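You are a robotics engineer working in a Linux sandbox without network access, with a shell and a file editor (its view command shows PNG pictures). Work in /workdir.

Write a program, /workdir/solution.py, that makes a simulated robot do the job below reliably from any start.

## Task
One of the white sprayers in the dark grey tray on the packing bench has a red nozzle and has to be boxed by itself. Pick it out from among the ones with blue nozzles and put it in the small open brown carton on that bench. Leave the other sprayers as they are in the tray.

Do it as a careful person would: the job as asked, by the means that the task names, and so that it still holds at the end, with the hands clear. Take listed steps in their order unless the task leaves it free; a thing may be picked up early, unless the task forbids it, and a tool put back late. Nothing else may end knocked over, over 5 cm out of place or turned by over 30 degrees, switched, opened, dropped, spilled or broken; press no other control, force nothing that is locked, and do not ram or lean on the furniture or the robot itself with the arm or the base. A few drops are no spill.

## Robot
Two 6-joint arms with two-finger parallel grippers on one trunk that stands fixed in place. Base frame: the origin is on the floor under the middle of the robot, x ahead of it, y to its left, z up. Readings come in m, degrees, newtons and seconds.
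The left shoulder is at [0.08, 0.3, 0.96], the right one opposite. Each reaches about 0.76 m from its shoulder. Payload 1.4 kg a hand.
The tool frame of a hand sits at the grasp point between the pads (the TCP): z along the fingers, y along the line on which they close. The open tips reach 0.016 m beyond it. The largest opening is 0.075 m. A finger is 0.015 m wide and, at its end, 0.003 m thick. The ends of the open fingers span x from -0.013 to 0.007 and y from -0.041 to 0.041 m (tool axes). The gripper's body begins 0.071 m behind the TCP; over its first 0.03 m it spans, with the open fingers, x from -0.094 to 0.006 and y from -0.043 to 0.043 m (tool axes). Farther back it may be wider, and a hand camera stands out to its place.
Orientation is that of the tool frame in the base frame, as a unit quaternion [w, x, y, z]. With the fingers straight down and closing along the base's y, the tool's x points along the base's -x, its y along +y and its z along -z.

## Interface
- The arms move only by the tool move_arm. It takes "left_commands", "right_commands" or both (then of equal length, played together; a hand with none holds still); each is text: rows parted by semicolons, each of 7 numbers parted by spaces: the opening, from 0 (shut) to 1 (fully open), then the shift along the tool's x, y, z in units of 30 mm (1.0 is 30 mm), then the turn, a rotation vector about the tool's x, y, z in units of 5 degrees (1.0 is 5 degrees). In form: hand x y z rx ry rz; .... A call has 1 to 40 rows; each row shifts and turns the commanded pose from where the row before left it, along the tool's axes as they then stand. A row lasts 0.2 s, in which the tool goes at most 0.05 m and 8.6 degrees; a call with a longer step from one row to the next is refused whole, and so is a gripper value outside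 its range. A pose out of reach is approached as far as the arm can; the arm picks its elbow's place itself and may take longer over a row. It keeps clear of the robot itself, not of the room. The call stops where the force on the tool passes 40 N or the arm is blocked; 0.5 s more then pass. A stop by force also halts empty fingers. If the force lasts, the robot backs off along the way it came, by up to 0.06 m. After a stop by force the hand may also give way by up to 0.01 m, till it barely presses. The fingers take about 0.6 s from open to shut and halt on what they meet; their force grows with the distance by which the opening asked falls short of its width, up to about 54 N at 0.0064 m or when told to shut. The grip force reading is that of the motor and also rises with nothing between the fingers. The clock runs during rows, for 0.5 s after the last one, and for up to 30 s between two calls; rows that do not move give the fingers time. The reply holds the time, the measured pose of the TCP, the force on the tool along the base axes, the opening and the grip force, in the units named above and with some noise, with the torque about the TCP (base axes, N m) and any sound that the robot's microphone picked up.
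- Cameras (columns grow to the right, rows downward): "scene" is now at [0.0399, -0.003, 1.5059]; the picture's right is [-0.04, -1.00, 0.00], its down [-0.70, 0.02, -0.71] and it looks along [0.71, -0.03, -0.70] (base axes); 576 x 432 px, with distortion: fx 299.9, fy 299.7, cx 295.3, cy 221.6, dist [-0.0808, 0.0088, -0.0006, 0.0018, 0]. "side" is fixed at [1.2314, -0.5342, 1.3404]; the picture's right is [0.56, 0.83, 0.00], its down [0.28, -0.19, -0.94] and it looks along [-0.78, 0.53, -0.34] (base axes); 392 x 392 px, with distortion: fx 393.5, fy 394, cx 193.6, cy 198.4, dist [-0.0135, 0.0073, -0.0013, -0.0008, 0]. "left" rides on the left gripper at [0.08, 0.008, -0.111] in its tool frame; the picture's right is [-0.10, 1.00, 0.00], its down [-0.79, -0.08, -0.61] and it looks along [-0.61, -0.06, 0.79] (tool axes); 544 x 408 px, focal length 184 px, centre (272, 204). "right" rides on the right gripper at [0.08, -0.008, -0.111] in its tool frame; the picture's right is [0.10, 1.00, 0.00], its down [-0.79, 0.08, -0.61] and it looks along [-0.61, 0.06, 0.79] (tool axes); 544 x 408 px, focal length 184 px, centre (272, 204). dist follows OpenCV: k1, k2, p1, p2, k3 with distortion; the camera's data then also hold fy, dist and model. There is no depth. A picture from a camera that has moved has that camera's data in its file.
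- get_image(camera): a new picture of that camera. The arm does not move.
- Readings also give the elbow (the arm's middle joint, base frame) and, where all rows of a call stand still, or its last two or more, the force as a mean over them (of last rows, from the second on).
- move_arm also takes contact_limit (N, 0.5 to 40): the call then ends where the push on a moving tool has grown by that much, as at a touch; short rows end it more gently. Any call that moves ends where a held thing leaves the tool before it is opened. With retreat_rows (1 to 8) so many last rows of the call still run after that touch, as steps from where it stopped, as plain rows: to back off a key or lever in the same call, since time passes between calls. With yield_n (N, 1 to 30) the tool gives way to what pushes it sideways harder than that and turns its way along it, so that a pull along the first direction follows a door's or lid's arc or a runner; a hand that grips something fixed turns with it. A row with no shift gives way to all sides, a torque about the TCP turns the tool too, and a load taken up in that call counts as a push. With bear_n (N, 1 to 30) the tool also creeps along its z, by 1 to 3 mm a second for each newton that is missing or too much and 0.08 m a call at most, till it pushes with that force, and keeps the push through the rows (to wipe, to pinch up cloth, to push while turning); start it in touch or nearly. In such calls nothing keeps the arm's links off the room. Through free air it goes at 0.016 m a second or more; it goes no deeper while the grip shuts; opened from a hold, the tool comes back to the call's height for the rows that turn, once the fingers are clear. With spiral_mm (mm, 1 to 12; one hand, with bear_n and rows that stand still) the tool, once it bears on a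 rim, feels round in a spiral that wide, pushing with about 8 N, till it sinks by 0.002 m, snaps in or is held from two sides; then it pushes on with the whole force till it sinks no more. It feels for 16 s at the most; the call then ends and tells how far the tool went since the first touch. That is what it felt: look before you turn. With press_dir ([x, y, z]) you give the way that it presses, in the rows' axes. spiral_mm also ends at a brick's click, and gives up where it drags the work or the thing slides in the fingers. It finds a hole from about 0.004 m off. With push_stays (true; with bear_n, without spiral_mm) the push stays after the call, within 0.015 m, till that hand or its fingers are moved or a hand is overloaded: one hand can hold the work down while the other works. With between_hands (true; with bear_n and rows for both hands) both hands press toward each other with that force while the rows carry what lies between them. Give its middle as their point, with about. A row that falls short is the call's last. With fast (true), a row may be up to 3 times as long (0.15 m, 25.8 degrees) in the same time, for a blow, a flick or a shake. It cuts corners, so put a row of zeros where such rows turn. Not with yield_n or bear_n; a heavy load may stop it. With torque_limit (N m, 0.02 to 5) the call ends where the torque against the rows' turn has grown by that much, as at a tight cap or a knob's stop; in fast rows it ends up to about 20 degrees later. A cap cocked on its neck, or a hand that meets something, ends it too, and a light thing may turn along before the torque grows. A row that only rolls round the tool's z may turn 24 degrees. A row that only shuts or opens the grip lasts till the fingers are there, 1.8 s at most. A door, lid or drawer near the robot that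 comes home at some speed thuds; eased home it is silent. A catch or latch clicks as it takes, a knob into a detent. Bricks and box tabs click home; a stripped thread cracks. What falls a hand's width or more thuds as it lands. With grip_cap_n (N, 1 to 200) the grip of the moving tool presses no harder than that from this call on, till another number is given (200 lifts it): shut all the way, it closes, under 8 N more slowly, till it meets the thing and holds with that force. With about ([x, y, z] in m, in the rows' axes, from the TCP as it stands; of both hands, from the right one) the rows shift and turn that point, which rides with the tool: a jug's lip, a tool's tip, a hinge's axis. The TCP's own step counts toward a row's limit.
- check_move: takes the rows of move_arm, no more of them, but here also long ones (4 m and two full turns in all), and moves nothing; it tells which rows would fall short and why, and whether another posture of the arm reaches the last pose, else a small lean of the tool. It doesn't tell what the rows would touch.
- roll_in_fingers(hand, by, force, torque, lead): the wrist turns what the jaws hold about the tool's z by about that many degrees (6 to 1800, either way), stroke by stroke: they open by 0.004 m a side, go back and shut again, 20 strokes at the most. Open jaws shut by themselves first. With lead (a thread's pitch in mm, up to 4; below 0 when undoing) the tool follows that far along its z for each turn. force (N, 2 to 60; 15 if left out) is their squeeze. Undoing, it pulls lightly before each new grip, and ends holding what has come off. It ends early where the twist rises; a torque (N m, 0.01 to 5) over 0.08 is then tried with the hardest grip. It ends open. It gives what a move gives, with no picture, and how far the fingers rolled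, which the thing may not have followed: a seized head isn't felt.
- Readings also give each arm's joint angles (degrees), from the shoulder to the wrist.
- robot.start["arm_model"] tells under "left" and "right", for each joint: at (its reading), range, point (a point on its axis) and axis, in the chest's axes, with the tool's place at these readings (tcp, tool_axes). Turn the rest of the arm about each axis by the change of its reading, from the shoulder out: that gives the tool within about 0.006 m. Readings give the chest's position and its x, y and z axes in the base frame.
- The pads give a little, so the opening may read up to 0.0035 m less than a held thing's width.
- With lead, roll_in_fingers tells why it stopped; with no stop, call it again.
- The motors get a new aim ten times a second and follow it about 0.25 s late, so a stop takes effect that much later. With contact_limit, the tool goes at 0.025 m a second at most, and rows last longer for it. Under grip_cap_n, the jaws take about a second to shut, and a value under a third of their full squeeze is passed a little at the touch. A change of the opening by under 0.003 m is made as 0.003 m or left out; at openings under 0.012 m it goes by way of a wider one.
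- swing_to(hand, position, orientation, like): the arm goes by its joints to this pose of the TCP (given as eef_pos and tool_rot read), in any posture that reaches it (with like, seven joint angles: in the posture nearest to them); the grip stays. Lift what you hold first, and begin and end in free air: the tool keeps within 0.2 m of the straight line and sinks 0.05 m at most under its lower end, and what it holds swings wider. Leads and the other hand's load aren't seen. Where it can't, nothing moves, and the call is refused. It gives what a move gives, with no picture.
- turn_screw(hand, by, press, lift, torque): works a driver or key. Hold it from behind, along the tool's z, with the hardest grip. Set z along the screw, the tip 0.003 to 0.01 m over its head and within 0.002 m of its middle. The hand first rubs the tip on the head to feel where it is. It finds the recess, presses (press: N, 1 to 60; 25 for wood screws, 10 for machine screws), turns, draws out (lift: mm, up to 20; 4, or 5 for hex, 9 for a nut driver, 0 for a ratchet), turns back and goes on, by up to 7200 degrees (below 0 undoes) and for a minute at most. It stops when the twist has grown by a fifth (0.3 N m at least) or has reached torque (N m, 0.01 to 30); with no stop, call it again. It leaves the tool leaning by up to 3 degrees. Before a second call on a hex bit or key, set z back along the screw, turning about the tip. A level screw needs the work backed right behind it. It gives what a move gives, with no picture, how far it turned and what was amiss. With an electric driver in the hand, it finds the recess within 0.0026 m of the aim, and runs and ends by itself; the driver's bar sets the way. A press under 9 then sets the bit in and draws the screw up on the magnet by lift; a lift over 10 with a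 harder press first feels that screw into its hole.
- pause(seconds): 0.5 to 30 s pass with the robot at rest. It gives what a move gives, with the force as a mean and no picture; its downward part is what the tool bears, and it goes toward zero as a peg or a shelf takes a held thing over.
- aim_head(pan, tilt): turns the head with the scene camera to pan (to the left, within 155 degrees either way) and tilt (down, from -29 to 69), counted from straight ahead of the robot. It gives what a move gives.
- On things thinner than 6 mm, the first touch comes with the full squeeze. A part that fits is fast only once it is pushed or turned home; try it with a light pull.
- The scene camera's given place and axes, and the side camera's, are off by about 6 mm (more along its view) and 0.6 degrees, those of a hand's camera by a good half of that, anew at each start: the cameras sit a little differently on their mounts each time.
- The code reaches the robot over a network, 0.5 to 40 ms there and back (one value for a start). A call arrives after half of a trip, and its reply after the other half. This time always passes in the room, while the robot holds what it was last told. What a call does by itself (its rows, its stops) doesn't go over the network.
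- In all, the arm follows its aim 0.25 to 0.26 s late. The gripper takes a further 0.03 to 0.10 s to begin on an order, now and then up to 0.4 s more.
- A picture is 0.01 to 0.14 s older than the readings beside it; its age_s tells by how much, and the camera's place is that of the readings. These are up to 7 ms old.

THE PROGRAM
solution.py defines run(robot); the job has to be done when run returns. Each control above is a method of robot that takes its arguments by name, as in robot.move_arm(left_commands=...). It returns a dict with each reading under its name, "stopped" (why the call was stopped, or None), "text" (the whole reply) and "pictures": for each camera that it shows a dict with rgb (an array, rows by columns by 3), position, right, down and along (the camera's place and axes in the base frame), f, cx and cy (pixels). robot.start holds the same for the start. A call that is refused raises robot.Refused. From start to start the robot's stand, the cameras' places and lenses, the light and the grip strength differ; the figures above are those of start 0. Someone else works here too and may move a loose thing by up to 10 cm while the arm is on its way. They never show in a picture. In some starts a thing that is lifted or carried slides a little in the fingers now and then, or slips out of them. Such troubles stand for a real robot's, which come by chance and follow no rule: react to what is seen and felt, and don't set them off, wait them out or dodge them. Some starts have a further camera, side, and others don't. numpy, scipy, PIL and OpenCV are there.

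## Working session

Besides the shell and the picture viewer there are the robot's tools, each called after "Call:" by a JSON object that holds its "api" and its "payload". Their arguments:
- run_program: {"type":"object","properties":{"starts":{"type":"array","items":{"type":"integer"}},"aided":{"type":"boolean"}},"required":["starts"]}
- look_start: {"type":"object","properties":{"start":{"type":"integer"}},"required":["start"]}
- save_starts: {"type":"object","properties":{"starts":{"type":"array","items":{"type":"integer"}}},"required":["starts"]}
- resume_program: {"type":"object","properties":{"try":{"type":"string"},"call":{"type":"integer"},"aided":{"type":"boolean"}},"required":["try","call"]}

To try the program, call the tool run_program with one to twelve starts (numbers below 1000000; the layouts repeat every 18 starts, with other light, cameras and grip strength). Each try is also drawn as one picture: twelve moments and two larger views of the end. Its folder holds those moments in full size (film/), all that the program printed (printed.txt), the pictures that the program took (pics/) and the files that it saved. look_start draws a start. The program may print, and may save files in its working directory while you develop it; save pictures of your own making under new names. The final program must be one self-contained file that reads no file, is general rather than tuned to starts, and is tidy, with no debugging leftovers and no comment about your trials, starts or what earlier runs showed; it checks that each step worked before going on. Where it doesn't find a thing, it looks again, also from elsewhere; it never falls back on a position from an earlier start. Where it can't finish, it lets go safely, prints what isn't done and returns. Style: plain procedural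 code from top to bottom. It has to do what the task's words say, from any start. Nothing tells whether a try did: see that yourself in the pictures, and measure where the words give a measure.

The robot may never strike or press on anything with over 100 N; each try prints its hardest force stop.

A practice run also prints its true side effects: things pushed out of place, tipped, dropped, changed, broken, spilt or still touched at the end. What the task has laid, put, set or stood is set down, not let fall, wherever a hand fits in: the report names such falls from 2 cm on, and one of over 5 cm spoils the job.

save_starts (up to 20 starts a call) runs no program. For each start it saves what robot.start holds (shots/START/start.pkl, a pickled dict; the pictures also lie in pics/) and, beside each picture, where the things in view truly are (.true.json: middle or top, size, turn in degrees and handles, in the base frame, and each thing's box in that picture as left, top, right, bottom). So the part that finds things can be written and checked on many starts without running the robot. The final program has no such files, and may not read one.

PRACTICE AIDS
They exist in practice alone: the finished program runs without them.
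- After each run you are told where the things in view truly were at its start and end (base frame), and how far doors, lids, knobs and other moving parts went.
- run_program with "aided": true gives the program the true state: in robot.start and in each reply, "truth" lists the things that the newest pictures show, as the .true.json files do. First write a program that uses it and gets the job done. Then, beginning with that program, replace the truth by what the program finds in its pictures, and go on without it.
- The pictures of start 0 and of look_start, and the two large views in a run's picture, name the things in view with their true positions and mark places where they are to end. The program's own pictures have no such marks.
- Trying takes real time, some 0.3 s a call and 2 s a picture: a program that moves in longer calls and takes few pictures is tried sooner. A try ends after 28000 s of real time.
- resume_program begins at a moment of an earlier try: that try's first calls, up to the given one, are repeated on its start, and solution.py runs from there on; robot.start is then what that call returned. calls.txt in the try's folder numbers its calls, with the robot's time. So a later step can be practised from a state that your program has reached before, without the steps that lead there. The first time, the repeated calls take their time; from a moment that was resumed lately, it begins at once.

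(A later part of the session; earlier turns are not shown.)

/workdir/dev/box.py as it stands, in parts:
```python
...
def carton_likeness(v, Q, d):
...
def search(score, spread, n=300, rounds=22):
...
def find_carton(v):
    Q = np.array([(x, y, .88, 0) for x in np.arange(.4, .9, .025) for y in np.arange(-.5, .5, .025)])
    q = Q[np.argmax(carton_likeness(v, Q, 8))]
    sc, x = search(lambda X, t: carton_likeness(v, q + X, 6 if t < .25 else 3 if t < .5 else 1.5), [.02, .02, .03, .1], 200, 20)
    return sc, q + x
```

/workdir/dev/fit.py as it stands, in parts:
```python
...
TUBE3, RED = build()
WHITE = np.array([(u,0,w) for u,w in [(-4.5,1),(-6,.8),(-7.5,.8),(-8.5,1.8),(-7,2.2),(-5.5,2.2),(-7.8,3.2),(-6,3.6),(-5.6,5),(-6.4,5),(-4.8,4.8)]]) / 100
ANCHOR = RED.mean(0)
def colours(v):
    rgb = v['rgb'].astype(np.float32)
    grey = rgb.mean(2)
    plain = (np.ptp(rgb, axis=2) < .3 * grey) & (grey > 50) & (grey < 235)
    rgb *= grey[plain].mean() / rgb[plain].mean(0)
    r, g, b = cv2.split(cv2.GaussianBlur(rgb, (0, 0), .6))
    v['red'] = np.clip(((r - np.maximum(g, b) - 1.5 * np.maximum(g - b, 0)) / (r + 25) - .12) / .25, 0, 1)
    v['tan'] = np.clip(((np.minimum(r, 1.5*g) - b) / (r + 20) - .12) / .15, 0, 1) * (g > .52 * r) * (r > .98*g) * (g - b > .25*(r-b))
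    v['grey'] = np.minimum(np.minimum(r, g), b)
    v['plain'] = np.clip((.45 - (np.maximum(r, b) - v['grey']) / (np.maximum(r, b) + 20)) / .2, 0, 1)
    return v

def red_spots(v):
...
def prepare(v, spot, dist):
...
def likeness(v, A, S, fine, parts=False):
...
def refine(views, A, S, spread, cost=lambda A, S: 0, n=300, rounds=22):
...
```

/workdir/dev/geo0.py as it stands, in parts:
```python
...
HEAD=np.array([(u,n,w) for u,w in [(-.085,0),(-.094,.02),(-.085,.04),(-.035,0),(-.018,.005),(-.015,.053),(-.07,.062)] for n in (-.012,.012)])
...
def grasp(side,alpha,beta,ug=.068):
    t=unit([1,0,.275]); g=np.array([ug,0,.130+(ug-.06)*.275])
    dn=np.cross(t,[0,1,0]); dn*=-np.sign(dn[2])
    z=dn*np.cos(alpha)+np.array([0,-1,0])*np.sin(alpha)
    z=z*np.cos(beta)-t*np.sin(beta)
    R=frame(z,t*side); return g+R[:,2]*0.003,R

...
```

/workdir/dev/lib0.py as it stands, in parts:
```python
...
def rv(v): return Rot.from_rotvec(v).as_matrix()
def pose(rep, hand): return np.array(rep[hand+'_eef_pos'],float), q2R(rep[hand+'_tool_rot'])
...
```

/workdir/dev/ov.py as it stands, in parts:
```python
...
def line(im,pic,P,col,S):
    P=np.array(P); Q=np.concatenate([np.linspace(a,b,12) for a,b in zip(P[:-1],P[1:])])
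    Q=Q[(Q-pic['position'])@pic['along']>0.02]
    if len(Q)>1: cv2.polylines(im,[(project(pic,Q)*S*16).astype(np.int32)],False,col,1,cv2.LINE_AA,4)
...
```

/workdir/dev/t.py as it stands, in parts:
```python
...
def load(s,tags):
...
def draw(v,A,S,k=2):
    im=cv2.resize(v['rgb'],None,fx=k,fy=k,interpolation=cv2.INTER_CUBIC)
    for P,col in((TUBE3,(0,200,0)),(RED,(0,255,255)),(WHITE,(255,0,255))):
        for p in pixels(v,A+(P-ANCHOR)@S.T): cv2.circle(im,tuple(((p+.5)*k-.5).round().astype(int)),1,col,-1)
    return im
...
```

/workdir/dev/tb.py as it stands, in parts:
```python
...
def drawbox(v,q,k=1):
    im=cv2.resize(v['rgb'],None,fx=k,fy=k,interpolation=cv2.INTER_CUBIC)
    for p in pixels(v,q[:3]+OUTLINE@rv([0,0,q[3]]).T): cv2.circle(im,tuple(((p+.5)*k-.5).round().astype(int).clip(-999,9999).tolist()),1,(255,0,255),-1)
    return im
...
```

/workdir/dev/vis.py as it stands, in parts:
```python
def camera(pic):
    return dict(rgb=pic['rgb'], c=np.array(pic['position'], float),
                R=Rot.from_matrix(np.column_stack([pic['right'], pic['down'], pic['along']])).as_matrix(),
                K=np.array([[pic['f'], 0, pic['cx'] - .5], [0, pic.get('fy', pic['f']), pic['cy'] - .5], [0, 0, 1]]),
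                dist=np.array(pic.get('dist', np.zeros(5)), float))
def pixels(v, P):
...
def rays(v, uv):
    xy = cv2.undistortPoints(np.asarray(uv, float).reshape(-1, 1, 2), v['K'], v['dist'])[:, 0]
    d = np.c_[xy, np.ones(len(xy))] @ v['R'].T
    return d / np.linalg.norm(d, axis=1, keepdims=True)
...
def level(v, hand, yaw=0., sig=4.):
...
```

View /workdir/v/a.png

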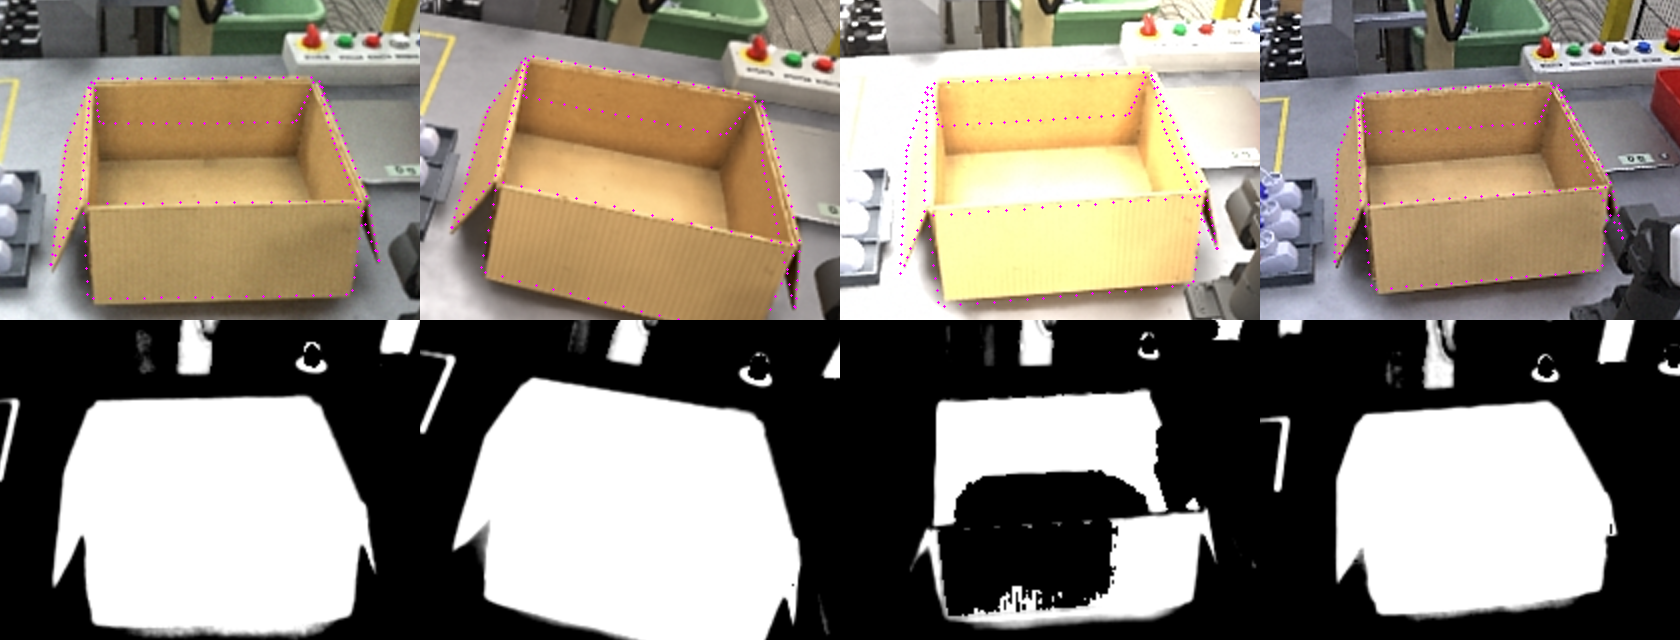

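```bash
cd /workdir/dev; python3 - <<'E'
s=open('fit.py').read()
s=s.replace("""    rgb *= grey[plain].mean() / rgb[plain].mean(0)
""","""    gain = grey[plain].mean() / rgb[plain].mean(0)
    rgb = np.minimum(rgb * gain, 255 * gain.min())
""")
s=s.replace("""np.clip(((np.minimum(r, 1.5*g) - b) / (r + 20) - .12) / .15, 0, 1) * (g > .52 * r) * (r > .98*g) * (g - b > .25*(r-b))""",
"""np.clip(((np.minimum(r, g) - b) / (g + 60) - .05) / .17, 0, 1) * (r > .97 * g) * (g - b > .3 * (r - b))""")
open('fit.py','w').write(s)
E
python3 tb.py
```

```text
0 | [ 0.66 -0.11] | 0.59    5   -4   -2  -11 | 0.59    5   -6   -2  -11 | 0.24
1 | [ 0.61 -0.11] | 0.60    2   -4    1   -7 | 0.60    2  -10    2  -11 | 0.23
2 | [ 0.66 -0.16] | 0.59   -2  -11   -3  -14 | 0.59    4   -8    1  -12 | 0.23
3 | [ 0.66 -0.11] | 0.60    2   -7    2   -6 | 0.60    1   -7    3  -13 | 0.23
4 | [ 0.61 -0.11] | 0.59   10   -2   -5  -11 | 0.59   10    1   -5  -11 | 0.23
5 | [ 0.66 -0.16] | 0.60   -1  -12   -6  -17 | 0.60    3  -13   -1  -17 | 0.23
6 | [ 0.66 -0.11] | 0.60    6    6    2   -8 | 0.60    3   -3    2  -12 | 0.23
7 | [ 0.61 -0.11] | 0.49   10   -3    0   -4 | 0.49   10   -3   -0   -0 | 0.23
8 | [ 0.66 -0.16] | 0.59   -4   -6   -9  -12 | 0.59    5   -6   -1  -11 | 0.23
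9 | [ 0.66 -0.11] | 0.61   -1   -1    7  -10 | 0.61   -6   -0    2   -9 | 0.23
10 | [ 0.61 -0.11] | 0.61    6   16    6   -4 | 0.60    4    2    5  -11 | 0.23
11 | [ 0.66 -0.16] | 0.61    8   -2    3  -17 | 0.61    7    2    1  -12 | 0.23
12 | [ 0.61 -0.11] | 0.60   10   -3    7  -12 | 0.60    2    1   -1  -10 | 0.22
13 | [ 0.66 -0.16] | 0.58    3   -4   -5  -18 | 0.58    4    2   -6  -10 | 0.22
14 | [ 0.61 -0.11] | 0.58    4    5   -3  -15 | 0.59    7    9    0  -10 | 0.24
15 | [ 0.66 -0.16] | 0.59    8   -2    3  -11 | 0.59    6   -3    2  -12 | 0.22
16 | [ 0.66 -0.16] | 0.60    2    0   -2  -13 | 0.60    5   -4    2  -14 | 0.23
17 | [ 0.66 -0.16] | 0.59    4  -18   16  -14 | 0.58    3   -4    8  -11 | 0.23
```

View /workdir/v/a.png

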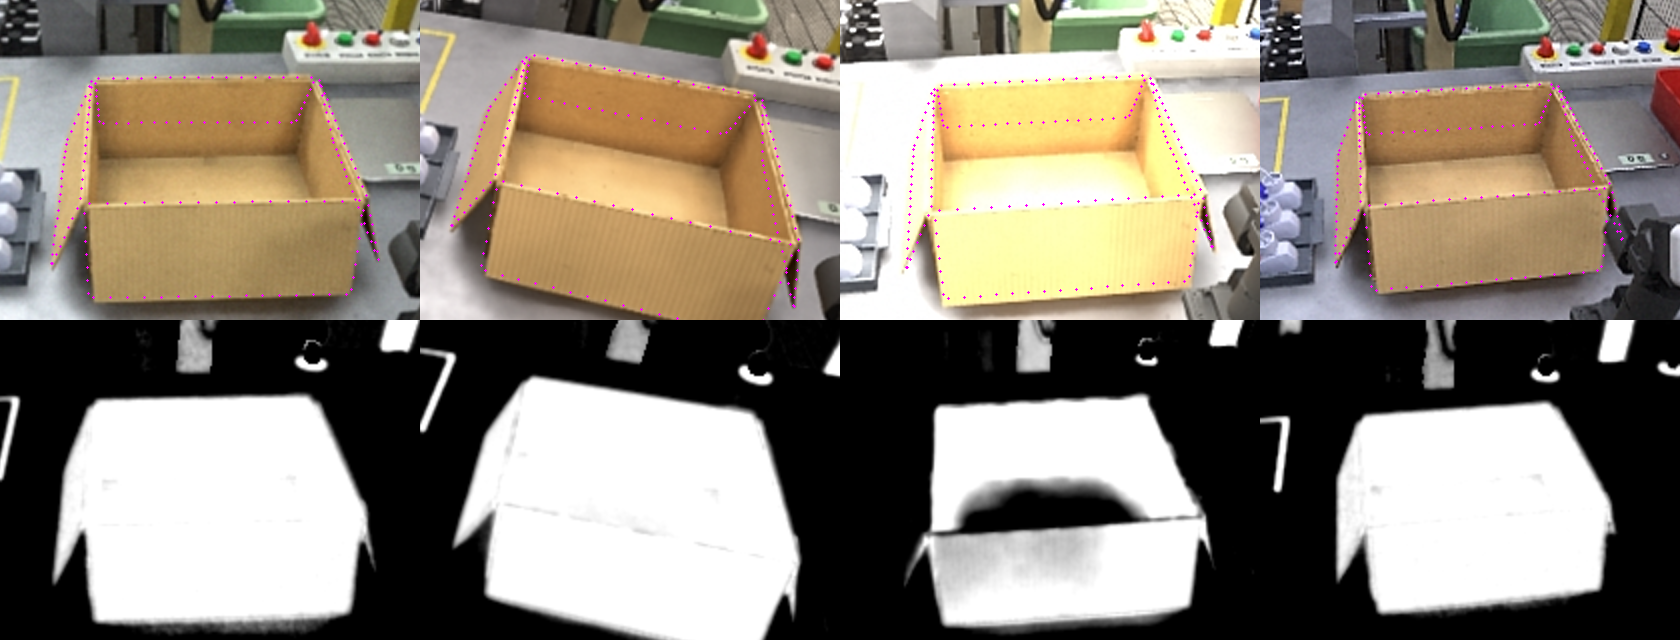

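```bash
cd /workdir/dev; cat > tw.py <<'E'
exec(open('tb.py').read().split("if __name__=='__main__':\n  ims=[]\n  for s in range(18)")[0]); exec(open('geo0.py').read())
g,G=grasp(-1,np.radians(70),np.radians(30))
ims=[]
BODY=np.vstack([HEAD,TUBE3])
for s in (1,2,3,4,6,7,8,9,11,12):
    log=pickle.load(open(f'../runs/004_start{s}/log.pkl','rb'))
    T={}
    for tag,cam,r,m in log:
        for t in r['truth']: T[t['name']]=t
        if cam!='left' or tag not in('high','over','down'): continue
        th=T['small carton near flap']; c=np.array([th['pivot'][0]+.132,th['pivot'][1],.88,0])
        v=colours(camera(r['pictures']['left'])); x,qq,n=level(v,1); v['R']=rv(x)@v['R']; E=rv(x)
        p,R=pose(m,'left'); p=v['c']+E@(p-v['c']); R=E@R
        sc,d=search(lambda X,t:carton_likeness(v,c+np.c_[X,np.zeros(len(X))],8 if t<.25 else 4 if t<.5 else 2),[.012]*3,200,16)
        S=R@G.T; A=p+S@(ANCHOR-g)
        sp=min(red_spots(v),key=lambda p:np.linalg.norm(p.mean(0)-pixels(v,A)))
        prepare(v,sp,np.linalg.norm(A-v['c']))
        s2,a,S2=refine([v],A,S,[.006]*3+[.06]*3)
        P=a+(BODY-ANCHOR)@S2.T
        t=T['red tipped sprayer']
        tl=(a+(TUBE3-ANCHOR)@S2.T-p)@R; k=np.argmin(np.abs(tl[:,0]))
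        print(s,tag,'E',np.degrees(x).round(1),'%.2f'%qq,'carton %.2f'%sc,(d*1000).round(),'spr %.2f'%s2,'low z %.0f'%((P[:,2].min()-t['foot_top_z'][0])*1000),'top z %.0f'%((P[:,2].max()-t['foot_top_z'][1])*1000),'tube in tool',(tl[k]*1000).round(),'rot',np.degrees(Rot.from_matrix(S.T@S2).as_rotvec()).round(),'tilt %.0f %d'%(np.degrees(np.arccos(S2[2,2])),t['tilt']))
        if s in (2,3,7) and tag in('high','over'):
            v['rgb']=draw(v,a,S2,1); ims.append(drawbox(v,c+np.r_[d,0]))
cv2.imwrite('../v/a.png',np.vstack([np.hstack(ims[::2]),np.hstack(ims[1::2])])[...,::-1])
E
python3 tw.py
```

```text
1 high E [ 0.   0.2 -1.2] 0.44 carton 0.38 [ 1785. -1095. -1116.] spr 2.12 low z -24 top z -5 tube in tool [ 17.   2. -18.] rot [-1. -7. 19.] tilt 8 1
1 over E [ 1.6  0.5 -0.9] 0.73 carton 0.41 [112.   3. -52.] spr 2.18 low z 7 top z -27 tube in tool [ 18.   2. -17.] rot [ 1. -7. 20.] tilt 11 15
1 down E [ 2.1  0.9 -1.3] 0.72 carton 0.33 [39.  2.  3.] spr 2.20 low z -17 top z -7 tube in tool [ 19.   3. -18.] rot [ 2. -7. 22.] tilt 23 16
2 high E [-1.2  2.8  0.3] 0.44 carton 0.37 [ 2231. -1323. -1484.] spr 2.16 low z -21 top z -10 tube in tool [  5.   2. -17.] rot [-1. -6. 16.] tilt 6 1
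2 over E [1.  3.2 0.2] 0.70 carton 0.41 [287. -25. -78.] spr 2.11 low z 6 top z -27 tube in tool [ 13.   2. -26.] rot [-4. -8. 18.] tilt 36 36
2 down E [2.3 2.6 0.6] 0.80 carton 0.42 [40.  1.  7.] spr 1.17 low z 29 top z -12 tube in tool [-1.  1. 15.] rot [ 17.  14. -47.] tilt 27 38
3 high E [-2.1 -1.  -1.1] 0.47 carton 0.40 [ 3020. -1863. -1685.] spr 2.14 low z -27 top z -16 tube in tool [11. -0.  5.] rot [ 2. -8. 16.] tilt 6 3
3 over E [-0.8  0.1 -1.9] 0.74 carton 0.40 [27. -9. -4.] spr 2.16 low z 2 top z -35 tube in tool [9. 0. 5.] rot [ 2. -7. 16.] tilt 18 18
3 down E [-1.8  0.3 -1.2] 0.79 carton 0.41 [51. -4. -3.] spr 1.92 low z -14 top z -18 tube in tool [15.  0. -4.] rot [ -9. -10.  16.] tilt 33 18
4 high E [-0.7 -1.7  0.5] 0.44 carton 0.13 [ 355. -224. -217.] spr 2.02 low z -7 top z -15 tube in tool [ 1. -5. 24.] rot [12. -0.  1.] tilt 10 9
4 over E [-0.8 -0.9  0.4] 0.72 carton 0.41 [ 35.  -7. -15.] spr 1.87 low z 11 top z -36 tube in tool [ 14.  -2. -15.] rot [ 8. -4. 20.] tilt 8 10
4 down E [-1.1 -1.1  0.5] 0.70 carton 0.40 [ 82.  73. -33.] spr 2.10 low z -21 top z -13 tube in tool [ 22.  -1. -12.] rot [ 8. -6. 22.] tilt 21 16
6 high E [ 1.9 -2.1  0.3] 0.43 carton 0.23 [ 883. -518. -532.] spr 2.02 low z -8 top z -5 tube in tool [-1. -2. 15.] rot [ 8. -0.  4.] tilt 5 2
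6 over E [ 0.6 -2.2  0.9] 0.78 carton 0.44 [172.  15. -61.] spr 2.06 low z 6 top z -33 tube in tool [ 21.  -1. -12.] rot [ 2. -7. 21.] tilt 20 19
6 down E [ 0.7 -2.   0.5] 0.74 carton 0.39 [27. -4. -0.] spr 1.85 low z 1 top z -7 tube in tool [-0. -1.  2.] rot [-2.  1.  3.] tilt 23 19
7 high E [ 0.7  1.2 -0.1] 0.42 carton 0.38 [1443. -848. -960.] spr 2.11 low z -23 top z 0 tube in tool [ 20.   2. -26.] rot [-0. -8. 21.] tilt 9 1
7 over E [1.9 1.4 0.7] 0.75 carton 0.41 [132.  16. -65.] spr 2.13 low z 10 top z -24 tube in tool [  1.   2. -15.] rot [ 2. -4. 13.] tilt 10 15
7 down E [ 2.9  1.  -0.2] 0.74 carton 0.33 [44.  3.  7.] spr 2.12 low z -9 top z -1 tube in tool [ -1.   1. -15.] rot [-1. -5.  9.] tilt 22 16
8 high E [ 1.7 -1.2 -0.9] 0.46 carton 0.30 [ 590. -330. -386.] spr 2.11 low z -20 top z -5 tube in tool [-0.  1. -1.] rot [ 1. -4.  9.] tilt 6 1
8 over E [ 2.2 -1.7  0.4] 0.65 carton 0.41 [ 463.  -24. -118.] spr 2.01 low z 4 top z -9 tube in tool [-1.  1.  4.] rot [-0. -1.  3.] tilt 38 36
8 down E [ 2.5 -1.7 -0.4] 0.81 carton 0.43 [35. -9.  4.] spr 1.18 low z 10 top z -19 tube in tool [-2. -1. 44.] rot [  7.  18. -46.] tilt 24 39
9 high E [-6.1  2.1  1.8] 0.44 carton 0.11 [ -1.  -9. -21.] spr 2.09 low z -15 top z -40 tube in tool [-0. -1. 22.] rot [15. -2.  8.] tilt 18 16
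9 over E [-4.   5.  -0.7] 0.62 carton 0.42 [ 16. -12. -14.] spr 2.02 low z 13 top z -57 tube in tool [-1. -2. 15.] rot [15. -1.  9.] tilt 12 14
9 down E [-4.9  3.3  1.6] 0.71 carton 0.36 [ 37.   7. -17.] spr 2.19 low z -25 top z -21 tube in tool [18.  0. -5.] rot [10. -5. 21.] tilt 17 13
11 high E [ 1.2 -3.1 -0.3] 0.40 carton 0.12 [135. -80. -72.] spr 2.09 low z -22 top z -6 tube in tool [23. -1. -9.] rot [ 3. -6. 19.] tilt 7 2
11 over E [ 0.2 -3.1  0.2] 0.63 carton 0.39 [116.   4. -28.] spr 2.02 low z 4 top z -41 tube in tool [ 31.   2. -23.] rot [ 6. -5. 30.] tilt 32 32
11 down E [-0.  -2.8 -0.3] 0.77 carton 0.43 [63. -1. -3.] spr 1.18 low z -13 top z -22 tube in tool [ 1. -5. 54.] rot [ 16.   6. -31.] tilt 32 35
12 high E [ 1.3 -1.   0.5] 0.44 carton 0.29 [ 2504. -1513. -1637.] spr 2.05 low z -16 top z -0 tube in tool [  0.   1. -13.] rot [-1. -4.  7.] tilt 6 0
12 over E [ 1.1 -1.3  1.1] 0.74 carton 0.42 [ 99.   9. -49.] spr 2.12 low z 3 top z -31 tube in tool [ 21.   3. -23.] rot [ 1. -8. 22.] tilt 13 16
12 down E [ 1.9 -1.4  0.5] 0.72 carton 0.33 [54. 18.  1.] spr 2.09 low z -22 top z -9 tube in tool [ 15.   2. -16.] rot [ 1. -7. 16.] tilt 25 16
```

View /workdir/v/a.png

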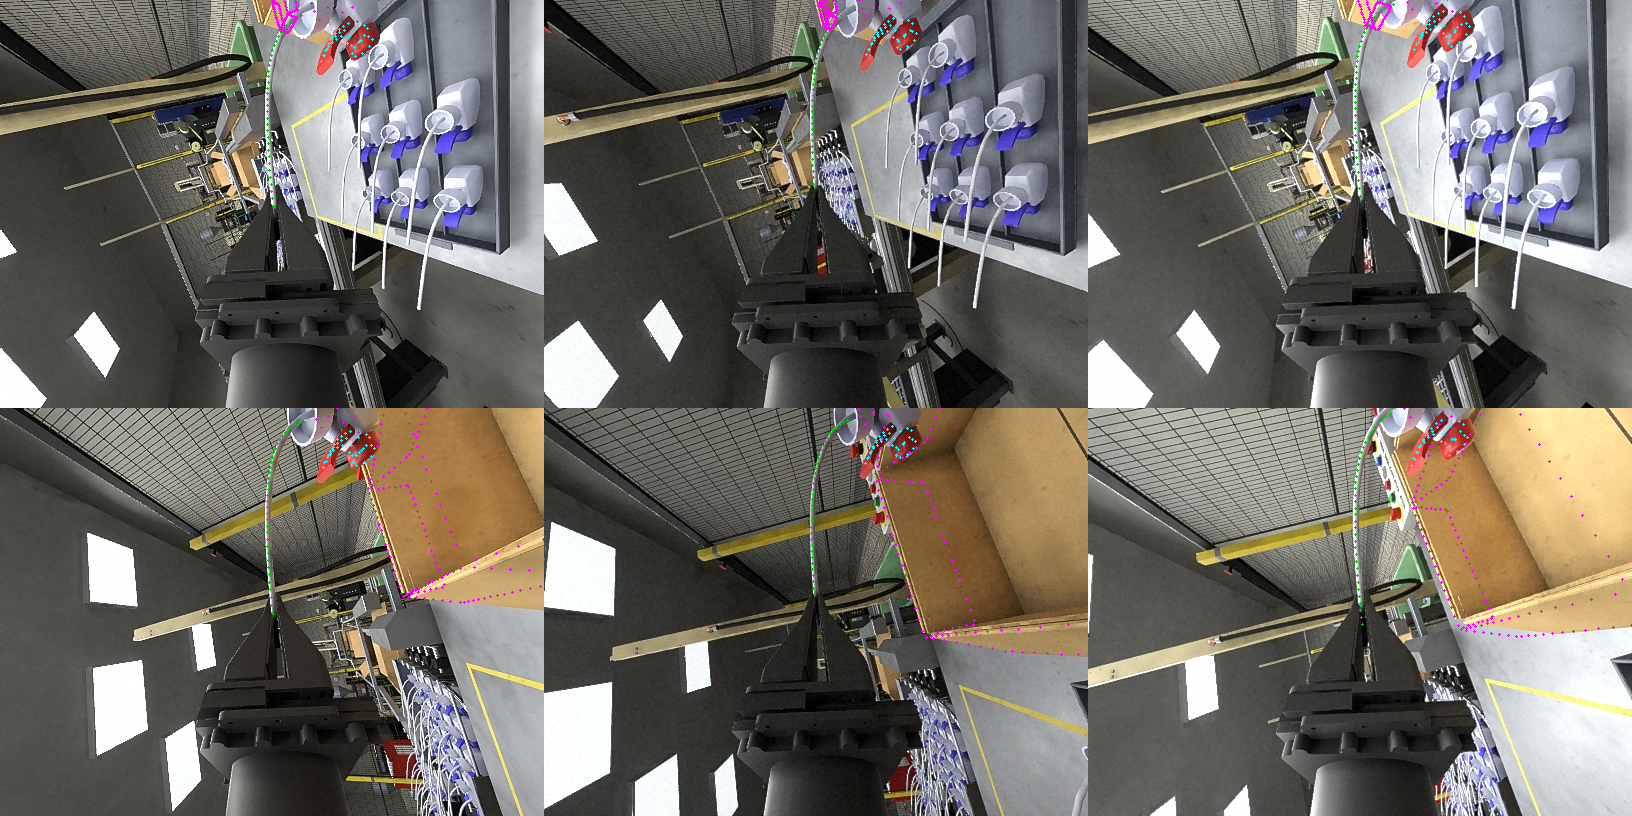

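```bash
cd /workdir/dev; cat > tr.py <<'E'
exec(open('t.py').read().split("if __name__")[0])
ims=[]
for s in (3,12):
    V,A,S=load(s,['look','look2','pre','at'])
    sc,a,R=refine(V,A,S,[.008]*3+[1e-4]*3)
    print(sc,a-A)
    u,w=np.meshgrid(np.arange(-.105,.115,.00025),np.arange(.15,-.01,-.00025))
    P=np.stack([u,0*u,w],-1)
    row=[]
    for v in (V[0],V[2]):
        uv=pixels(v,a+(P-ANCHOR)@S.T).astype(np.float32)
        im=cv2.remap(v['rgb'],uv[...,0],uv[...,1],cv2.INTER_CUBIC)
        for x in range(-10,12,2): cv2.line(im,(int((x/100+.105)/.00025),0),(int((x/100+.105)/.00025),640),(255,255,0) if x==0 else (90,140,90),1)
        for z in range(0,16,2): cv2.line(im,(0,int((.15-z/100)/.00025)),(880,int((.15-z/100)/.00025)),(255,255,0) if z==0 else (90,140,90),1)
        for Q,col in((TUBE3,(0,200,0)),(RED,(0,255,255)),(WHITE,(255,0,255))):
            for p in Q: cv2.circle(im,(int((p[0]+.105)/.00025),int((.15-p[2])/.00025)),2,col,-1)
        row.append(im)
    ims.append(np.hstack(row))
cv2.imwrite('../v/a.png',np.vstack(ims)[...,::-1])
E
python3 tr.py
```

```text
2.0741165561021915 [ 0.0113 -0.0043 -0.0099]
2.042177042423694 [-0.0006  0.0044 -0.0008]
```

View /workdir/v/a.png

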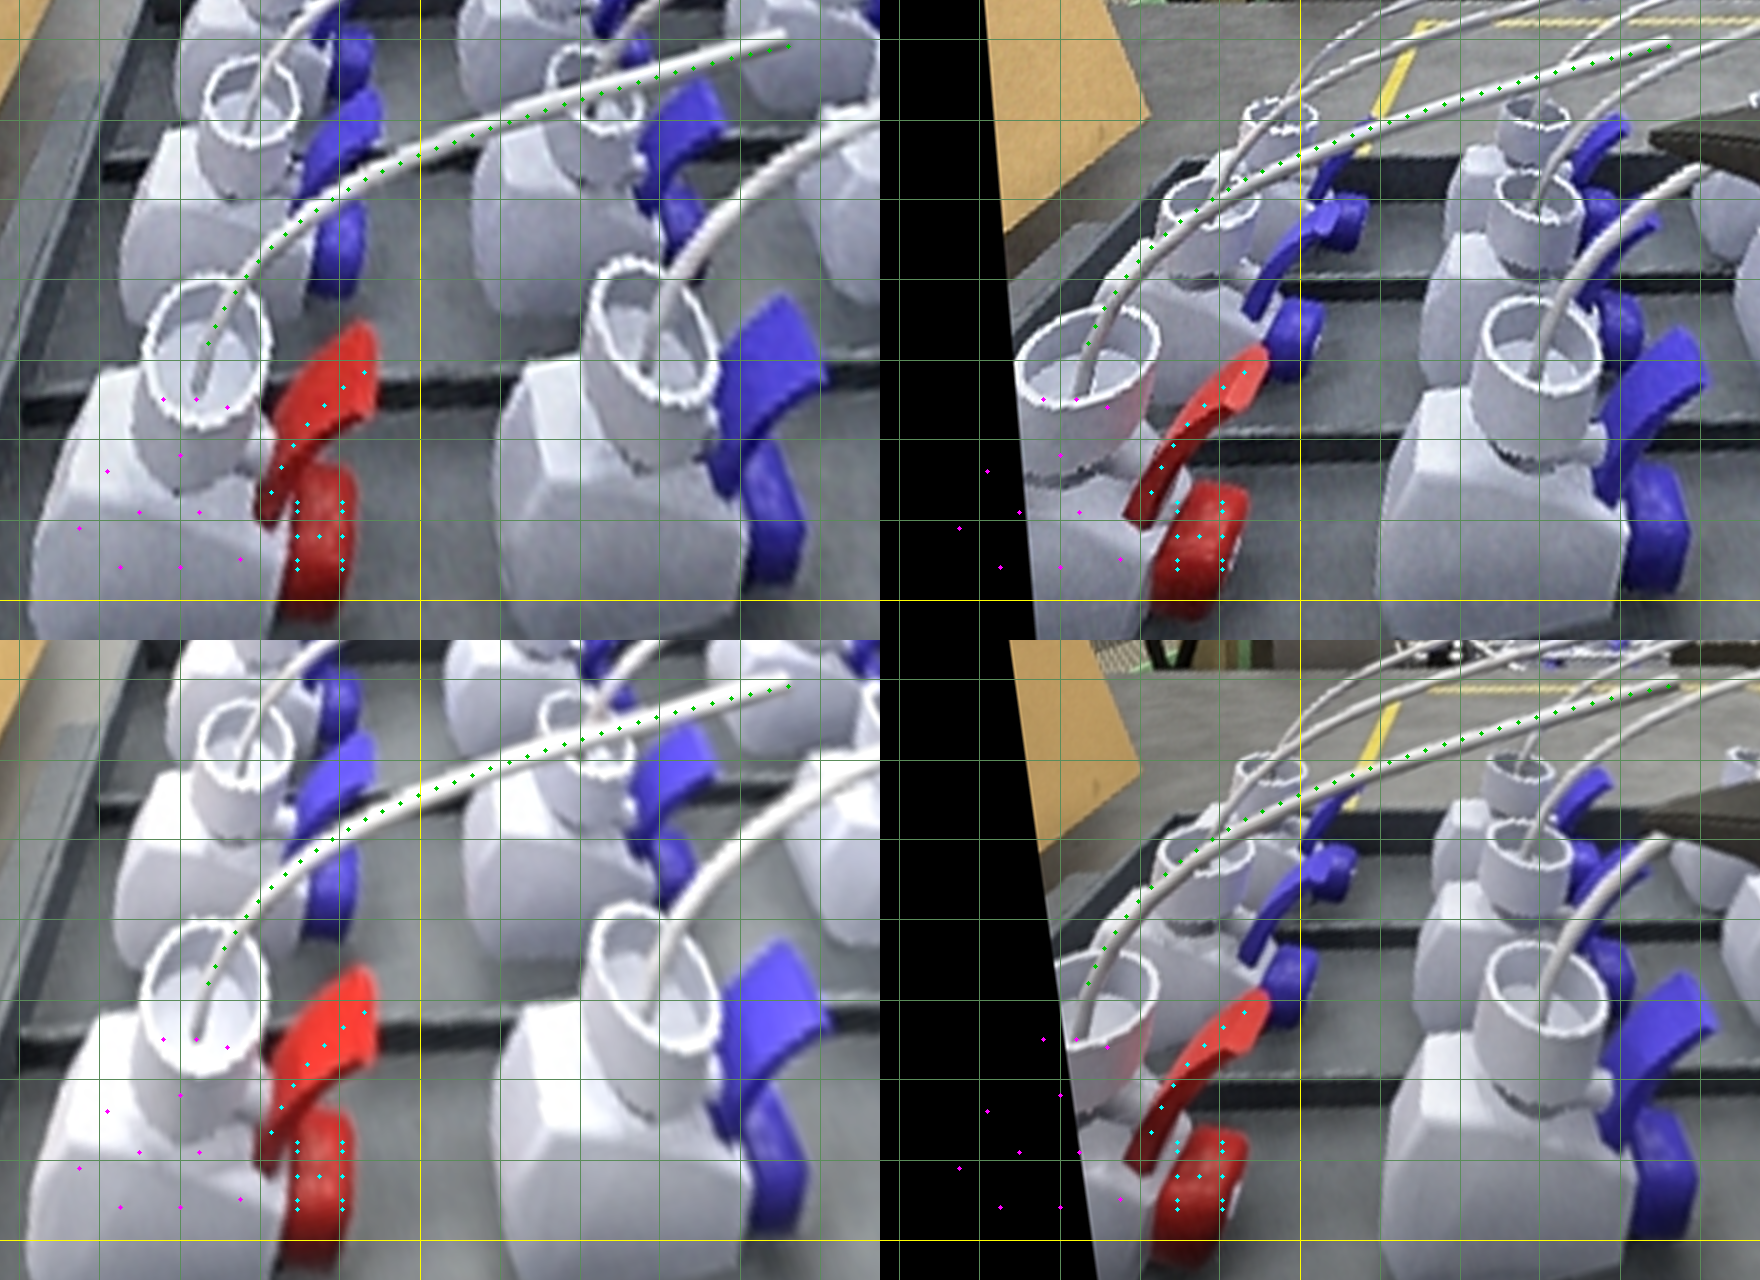

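```bash
cd /workdir/dev; cat > tg.py <<'E'
exec(open('tb.py').read().split("if __name__=='__main__':\n  ims=[]\n  for s in range(18)")[0]); exec(open('geo0.py').read())
def fit(views,A,S,spread,cost=lambda a,s:0,n=200,rounds=18):
    def at(X): return A+X[:,:3],Rot.from_rotvec(X[:,3:]).as_matrix()@S
    sc,x=search(lambda X,t:np.mean([likeness(v,*at(X),int(t>.33)) for v in views],0)-cost(*at(X)),spread,n,rounds)
    a,s=at(x[None]); return sc,a[0],s[0]
def on_plane(v,uv,z):
    d=rays(v,uv); return v['c']+d*((z-v['c'][2])/d[:,2])[:,None]
ims=[]
for s in range(18):
    st=pickle.load(open(f'../shots/{s}/start.pkl','rb'))
    th=[x for f in glob.glob(f'../shots/{s}/pics/*.true.json') for x in json.load(open(f))['things'] if x['name'].startswith('red')][0]
    S0=rv([0,0,np.radians(th['yaw']+180)]); A0=np.r_[th['centre'][:2],.884]+S0@ANCHOR
    v=colours(camera(st['pictures']['scene'])); x,qq,n=level(v,0); v['R']=rv(x)@v['R']
    t=time.time(); _,q=find_carton(v); out=[]; cands=[]
    for sp in red_spots(v):
        if rays(v,sp.mean(0))[0,2]>-.2: continue
        A=on_plane(v,sp.mean(0),q[2]+.03)[0]; dist=np.linalg.norm(A-v['c']); area=len(sp)*(dist/v['K'][0,0]*100)**2
        if A[0]>.95 or area>30: continue
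        cands.append((A[:2].round(2).tolist(),round(area,1)))
        prepare(v,sp,dist)
        for roll,h in ((0,ANCHOR[2]+.004),(90,.014),(-90,.014)):
            A=on_plane(v,sp.mean(0),q[2]+h)[0]
            Y=np.radians(np.arange(0,360,4)); S=Rot.from_rotvec(Y[:,None]*[0,0,1]).as_matrix()@rv([np.radians(roll),0,0])
            sc=likeness(v,np.tile(A,(len(Y),1)),S,0)
            for k in [k for k in np.argsort(-sc) if sc[k]>=sc[k-1] and sc[k]>=sc[(k+1)%len(Y)]][:2]:
                r=fit([v],A,S[k],[.003,.003,.001,.01,.01,.06],lambda a,s_:((a[:,2]-A[2])/.02)**2+10*(1-s_[:,2]@S[k][2]),100,12)
                out.append((r[0],roll,r[1],r[2]))
    out.sort(key=lambda r:-r[0])
    b=out[0]
    print(s,cands,[('%.2f'%r[0],r[1],int(np.degrees(np.arctan2(r[3][1,0],r[3][0,0])))) for r in out[:3]],((b[2]-A0)*1000).round(),'%.1f'%(time.time()-t))
    m=pixels(v,A0).astype(int)*4
    ims.append(draw(v,b[2],b[3],4)[m[1]-200:m[1]+70,m[0]-220:m[0]+80])
cv2.imwrite('../v/a.png',np.vstack([np.hstack(ims[i:i+6]) for i in (0,6,12)])[...,::-1])
E
python3 tg.py
```

```text
0 [([0.58, 0.23], np.float64(9.0))] [('1.89', 0, 89), ('1.87', 0, 90), ('1.63', 90, 112)] [ 2. -4. -2.] 0.7
1 [([0.53, 0.23], np.float64(8.6))] [('1.98', 0, 89), ('1.98', 0, 90), ('1.64', 90, 110)] [-1. -7.  1.] 0.6
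2 [([0.58, 0.18], np.float64(9.1))] [('1.95', 0, 90), ('1.94', 0, 90), ('1.69', 90, 104)] [-1. -9.  1.] 0.7
3 [([0.58, 0.23], np.float64(8.9))] [('2.04', 0, 89), ('2.03', 0, 89), ('1.66', 90, 111)] [-3. -8.  3.] 0.6
4 [([0.53, 0.24], np.float64(8.3))] [('1.97', 0, 90), ('1.97', 0, 90), ('1.64', 90, 110)] [ 3.  2. -6.] 0.6
5 [([0.58, 0.17], np.float64(9.6))] [('2.05', 0, 88), ('1.80', 90, 103), ('1.79', 90, 112)] [ -1. -11.  -2.] 0.7
6 [([0.58, 0.23], np.float64(9.5))] [('1.91', 0, 88), ('1.63', 90, 111), ('1.60', 0, -137)] [-2. -4.  2.] 0.6
7 [([0.53, 0.24], np.float64(8.0))] [('1.45', 90, 109), ('1.45', 90, 109), ('1.43', 0, 106)] [ 14.  17. -21.] 0.6
8 [([0.58, 0.18], np.float64(9.4))] [('1.97', 0, 89), ('1.97', 0, 89), ('1.67', 90, 111)] [-2. -6. -1.] 0.6
9 [([0.57, 0.24], np.float64(9.4))] [('1.99', 0, 87), ('1.69', 90, 114), ('1.67', 0, -136)] [-8.  0.  1.] 0.6
10 [([0.53, 0.24], np.float64(9.2))] [('2.06', 0, 90), ('1.70', 0, -134), ('1.60', 90, 113)] [-2.  3.  5.] 0.6
11 [([0.58, 0.19], np.float64(9.9))] [('1.99', 0, 90), ('1.76', 90, 113), ('1.76', 90, 112)] [1. 2. 0.] 0.6
12 [([0.53, 0.24], np.float64(8.7))] [('2.07', 0, 90), ('2.06', 0, 89), ('1.59', 90, 109)] [-4.  2. -1.] 0.6
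13 [([0.58, 0.19], np.float64(8.7))] [('1.99', 0, 90), ('1.99', 0, 90), ('1.72', 90, 111)] [ 0.  2. -6.] 0.6
14 [([0.53, 0.25], np.float64(9.4))] [('2.04', 0, 90), ('1.63', 0, 71), ('1.52', 90, 108)] [ 1. 10.  0.] 0.6
15 [([0.58, 0.18], np.float64(9.6))] [('1.98', 0, 89), ('1.97', 0, 90), ('1.67', 90, 112)] [ 3. -2.  2.] 0.6
16 [([0.58, 0.18], np.float64(8.8))] [('1.89', 0, 89), ('1.89', 0, 89), ('1.69', 90, 96)] [ 2. -5.  1.] 0.6
17 [([0.57, 0.18], np.float64(9.1))] [('1.88', 0, 90), ('1.88', 0, 90), ('1.73', 90, 111)] [-4. -1.  7.] 0.6
```

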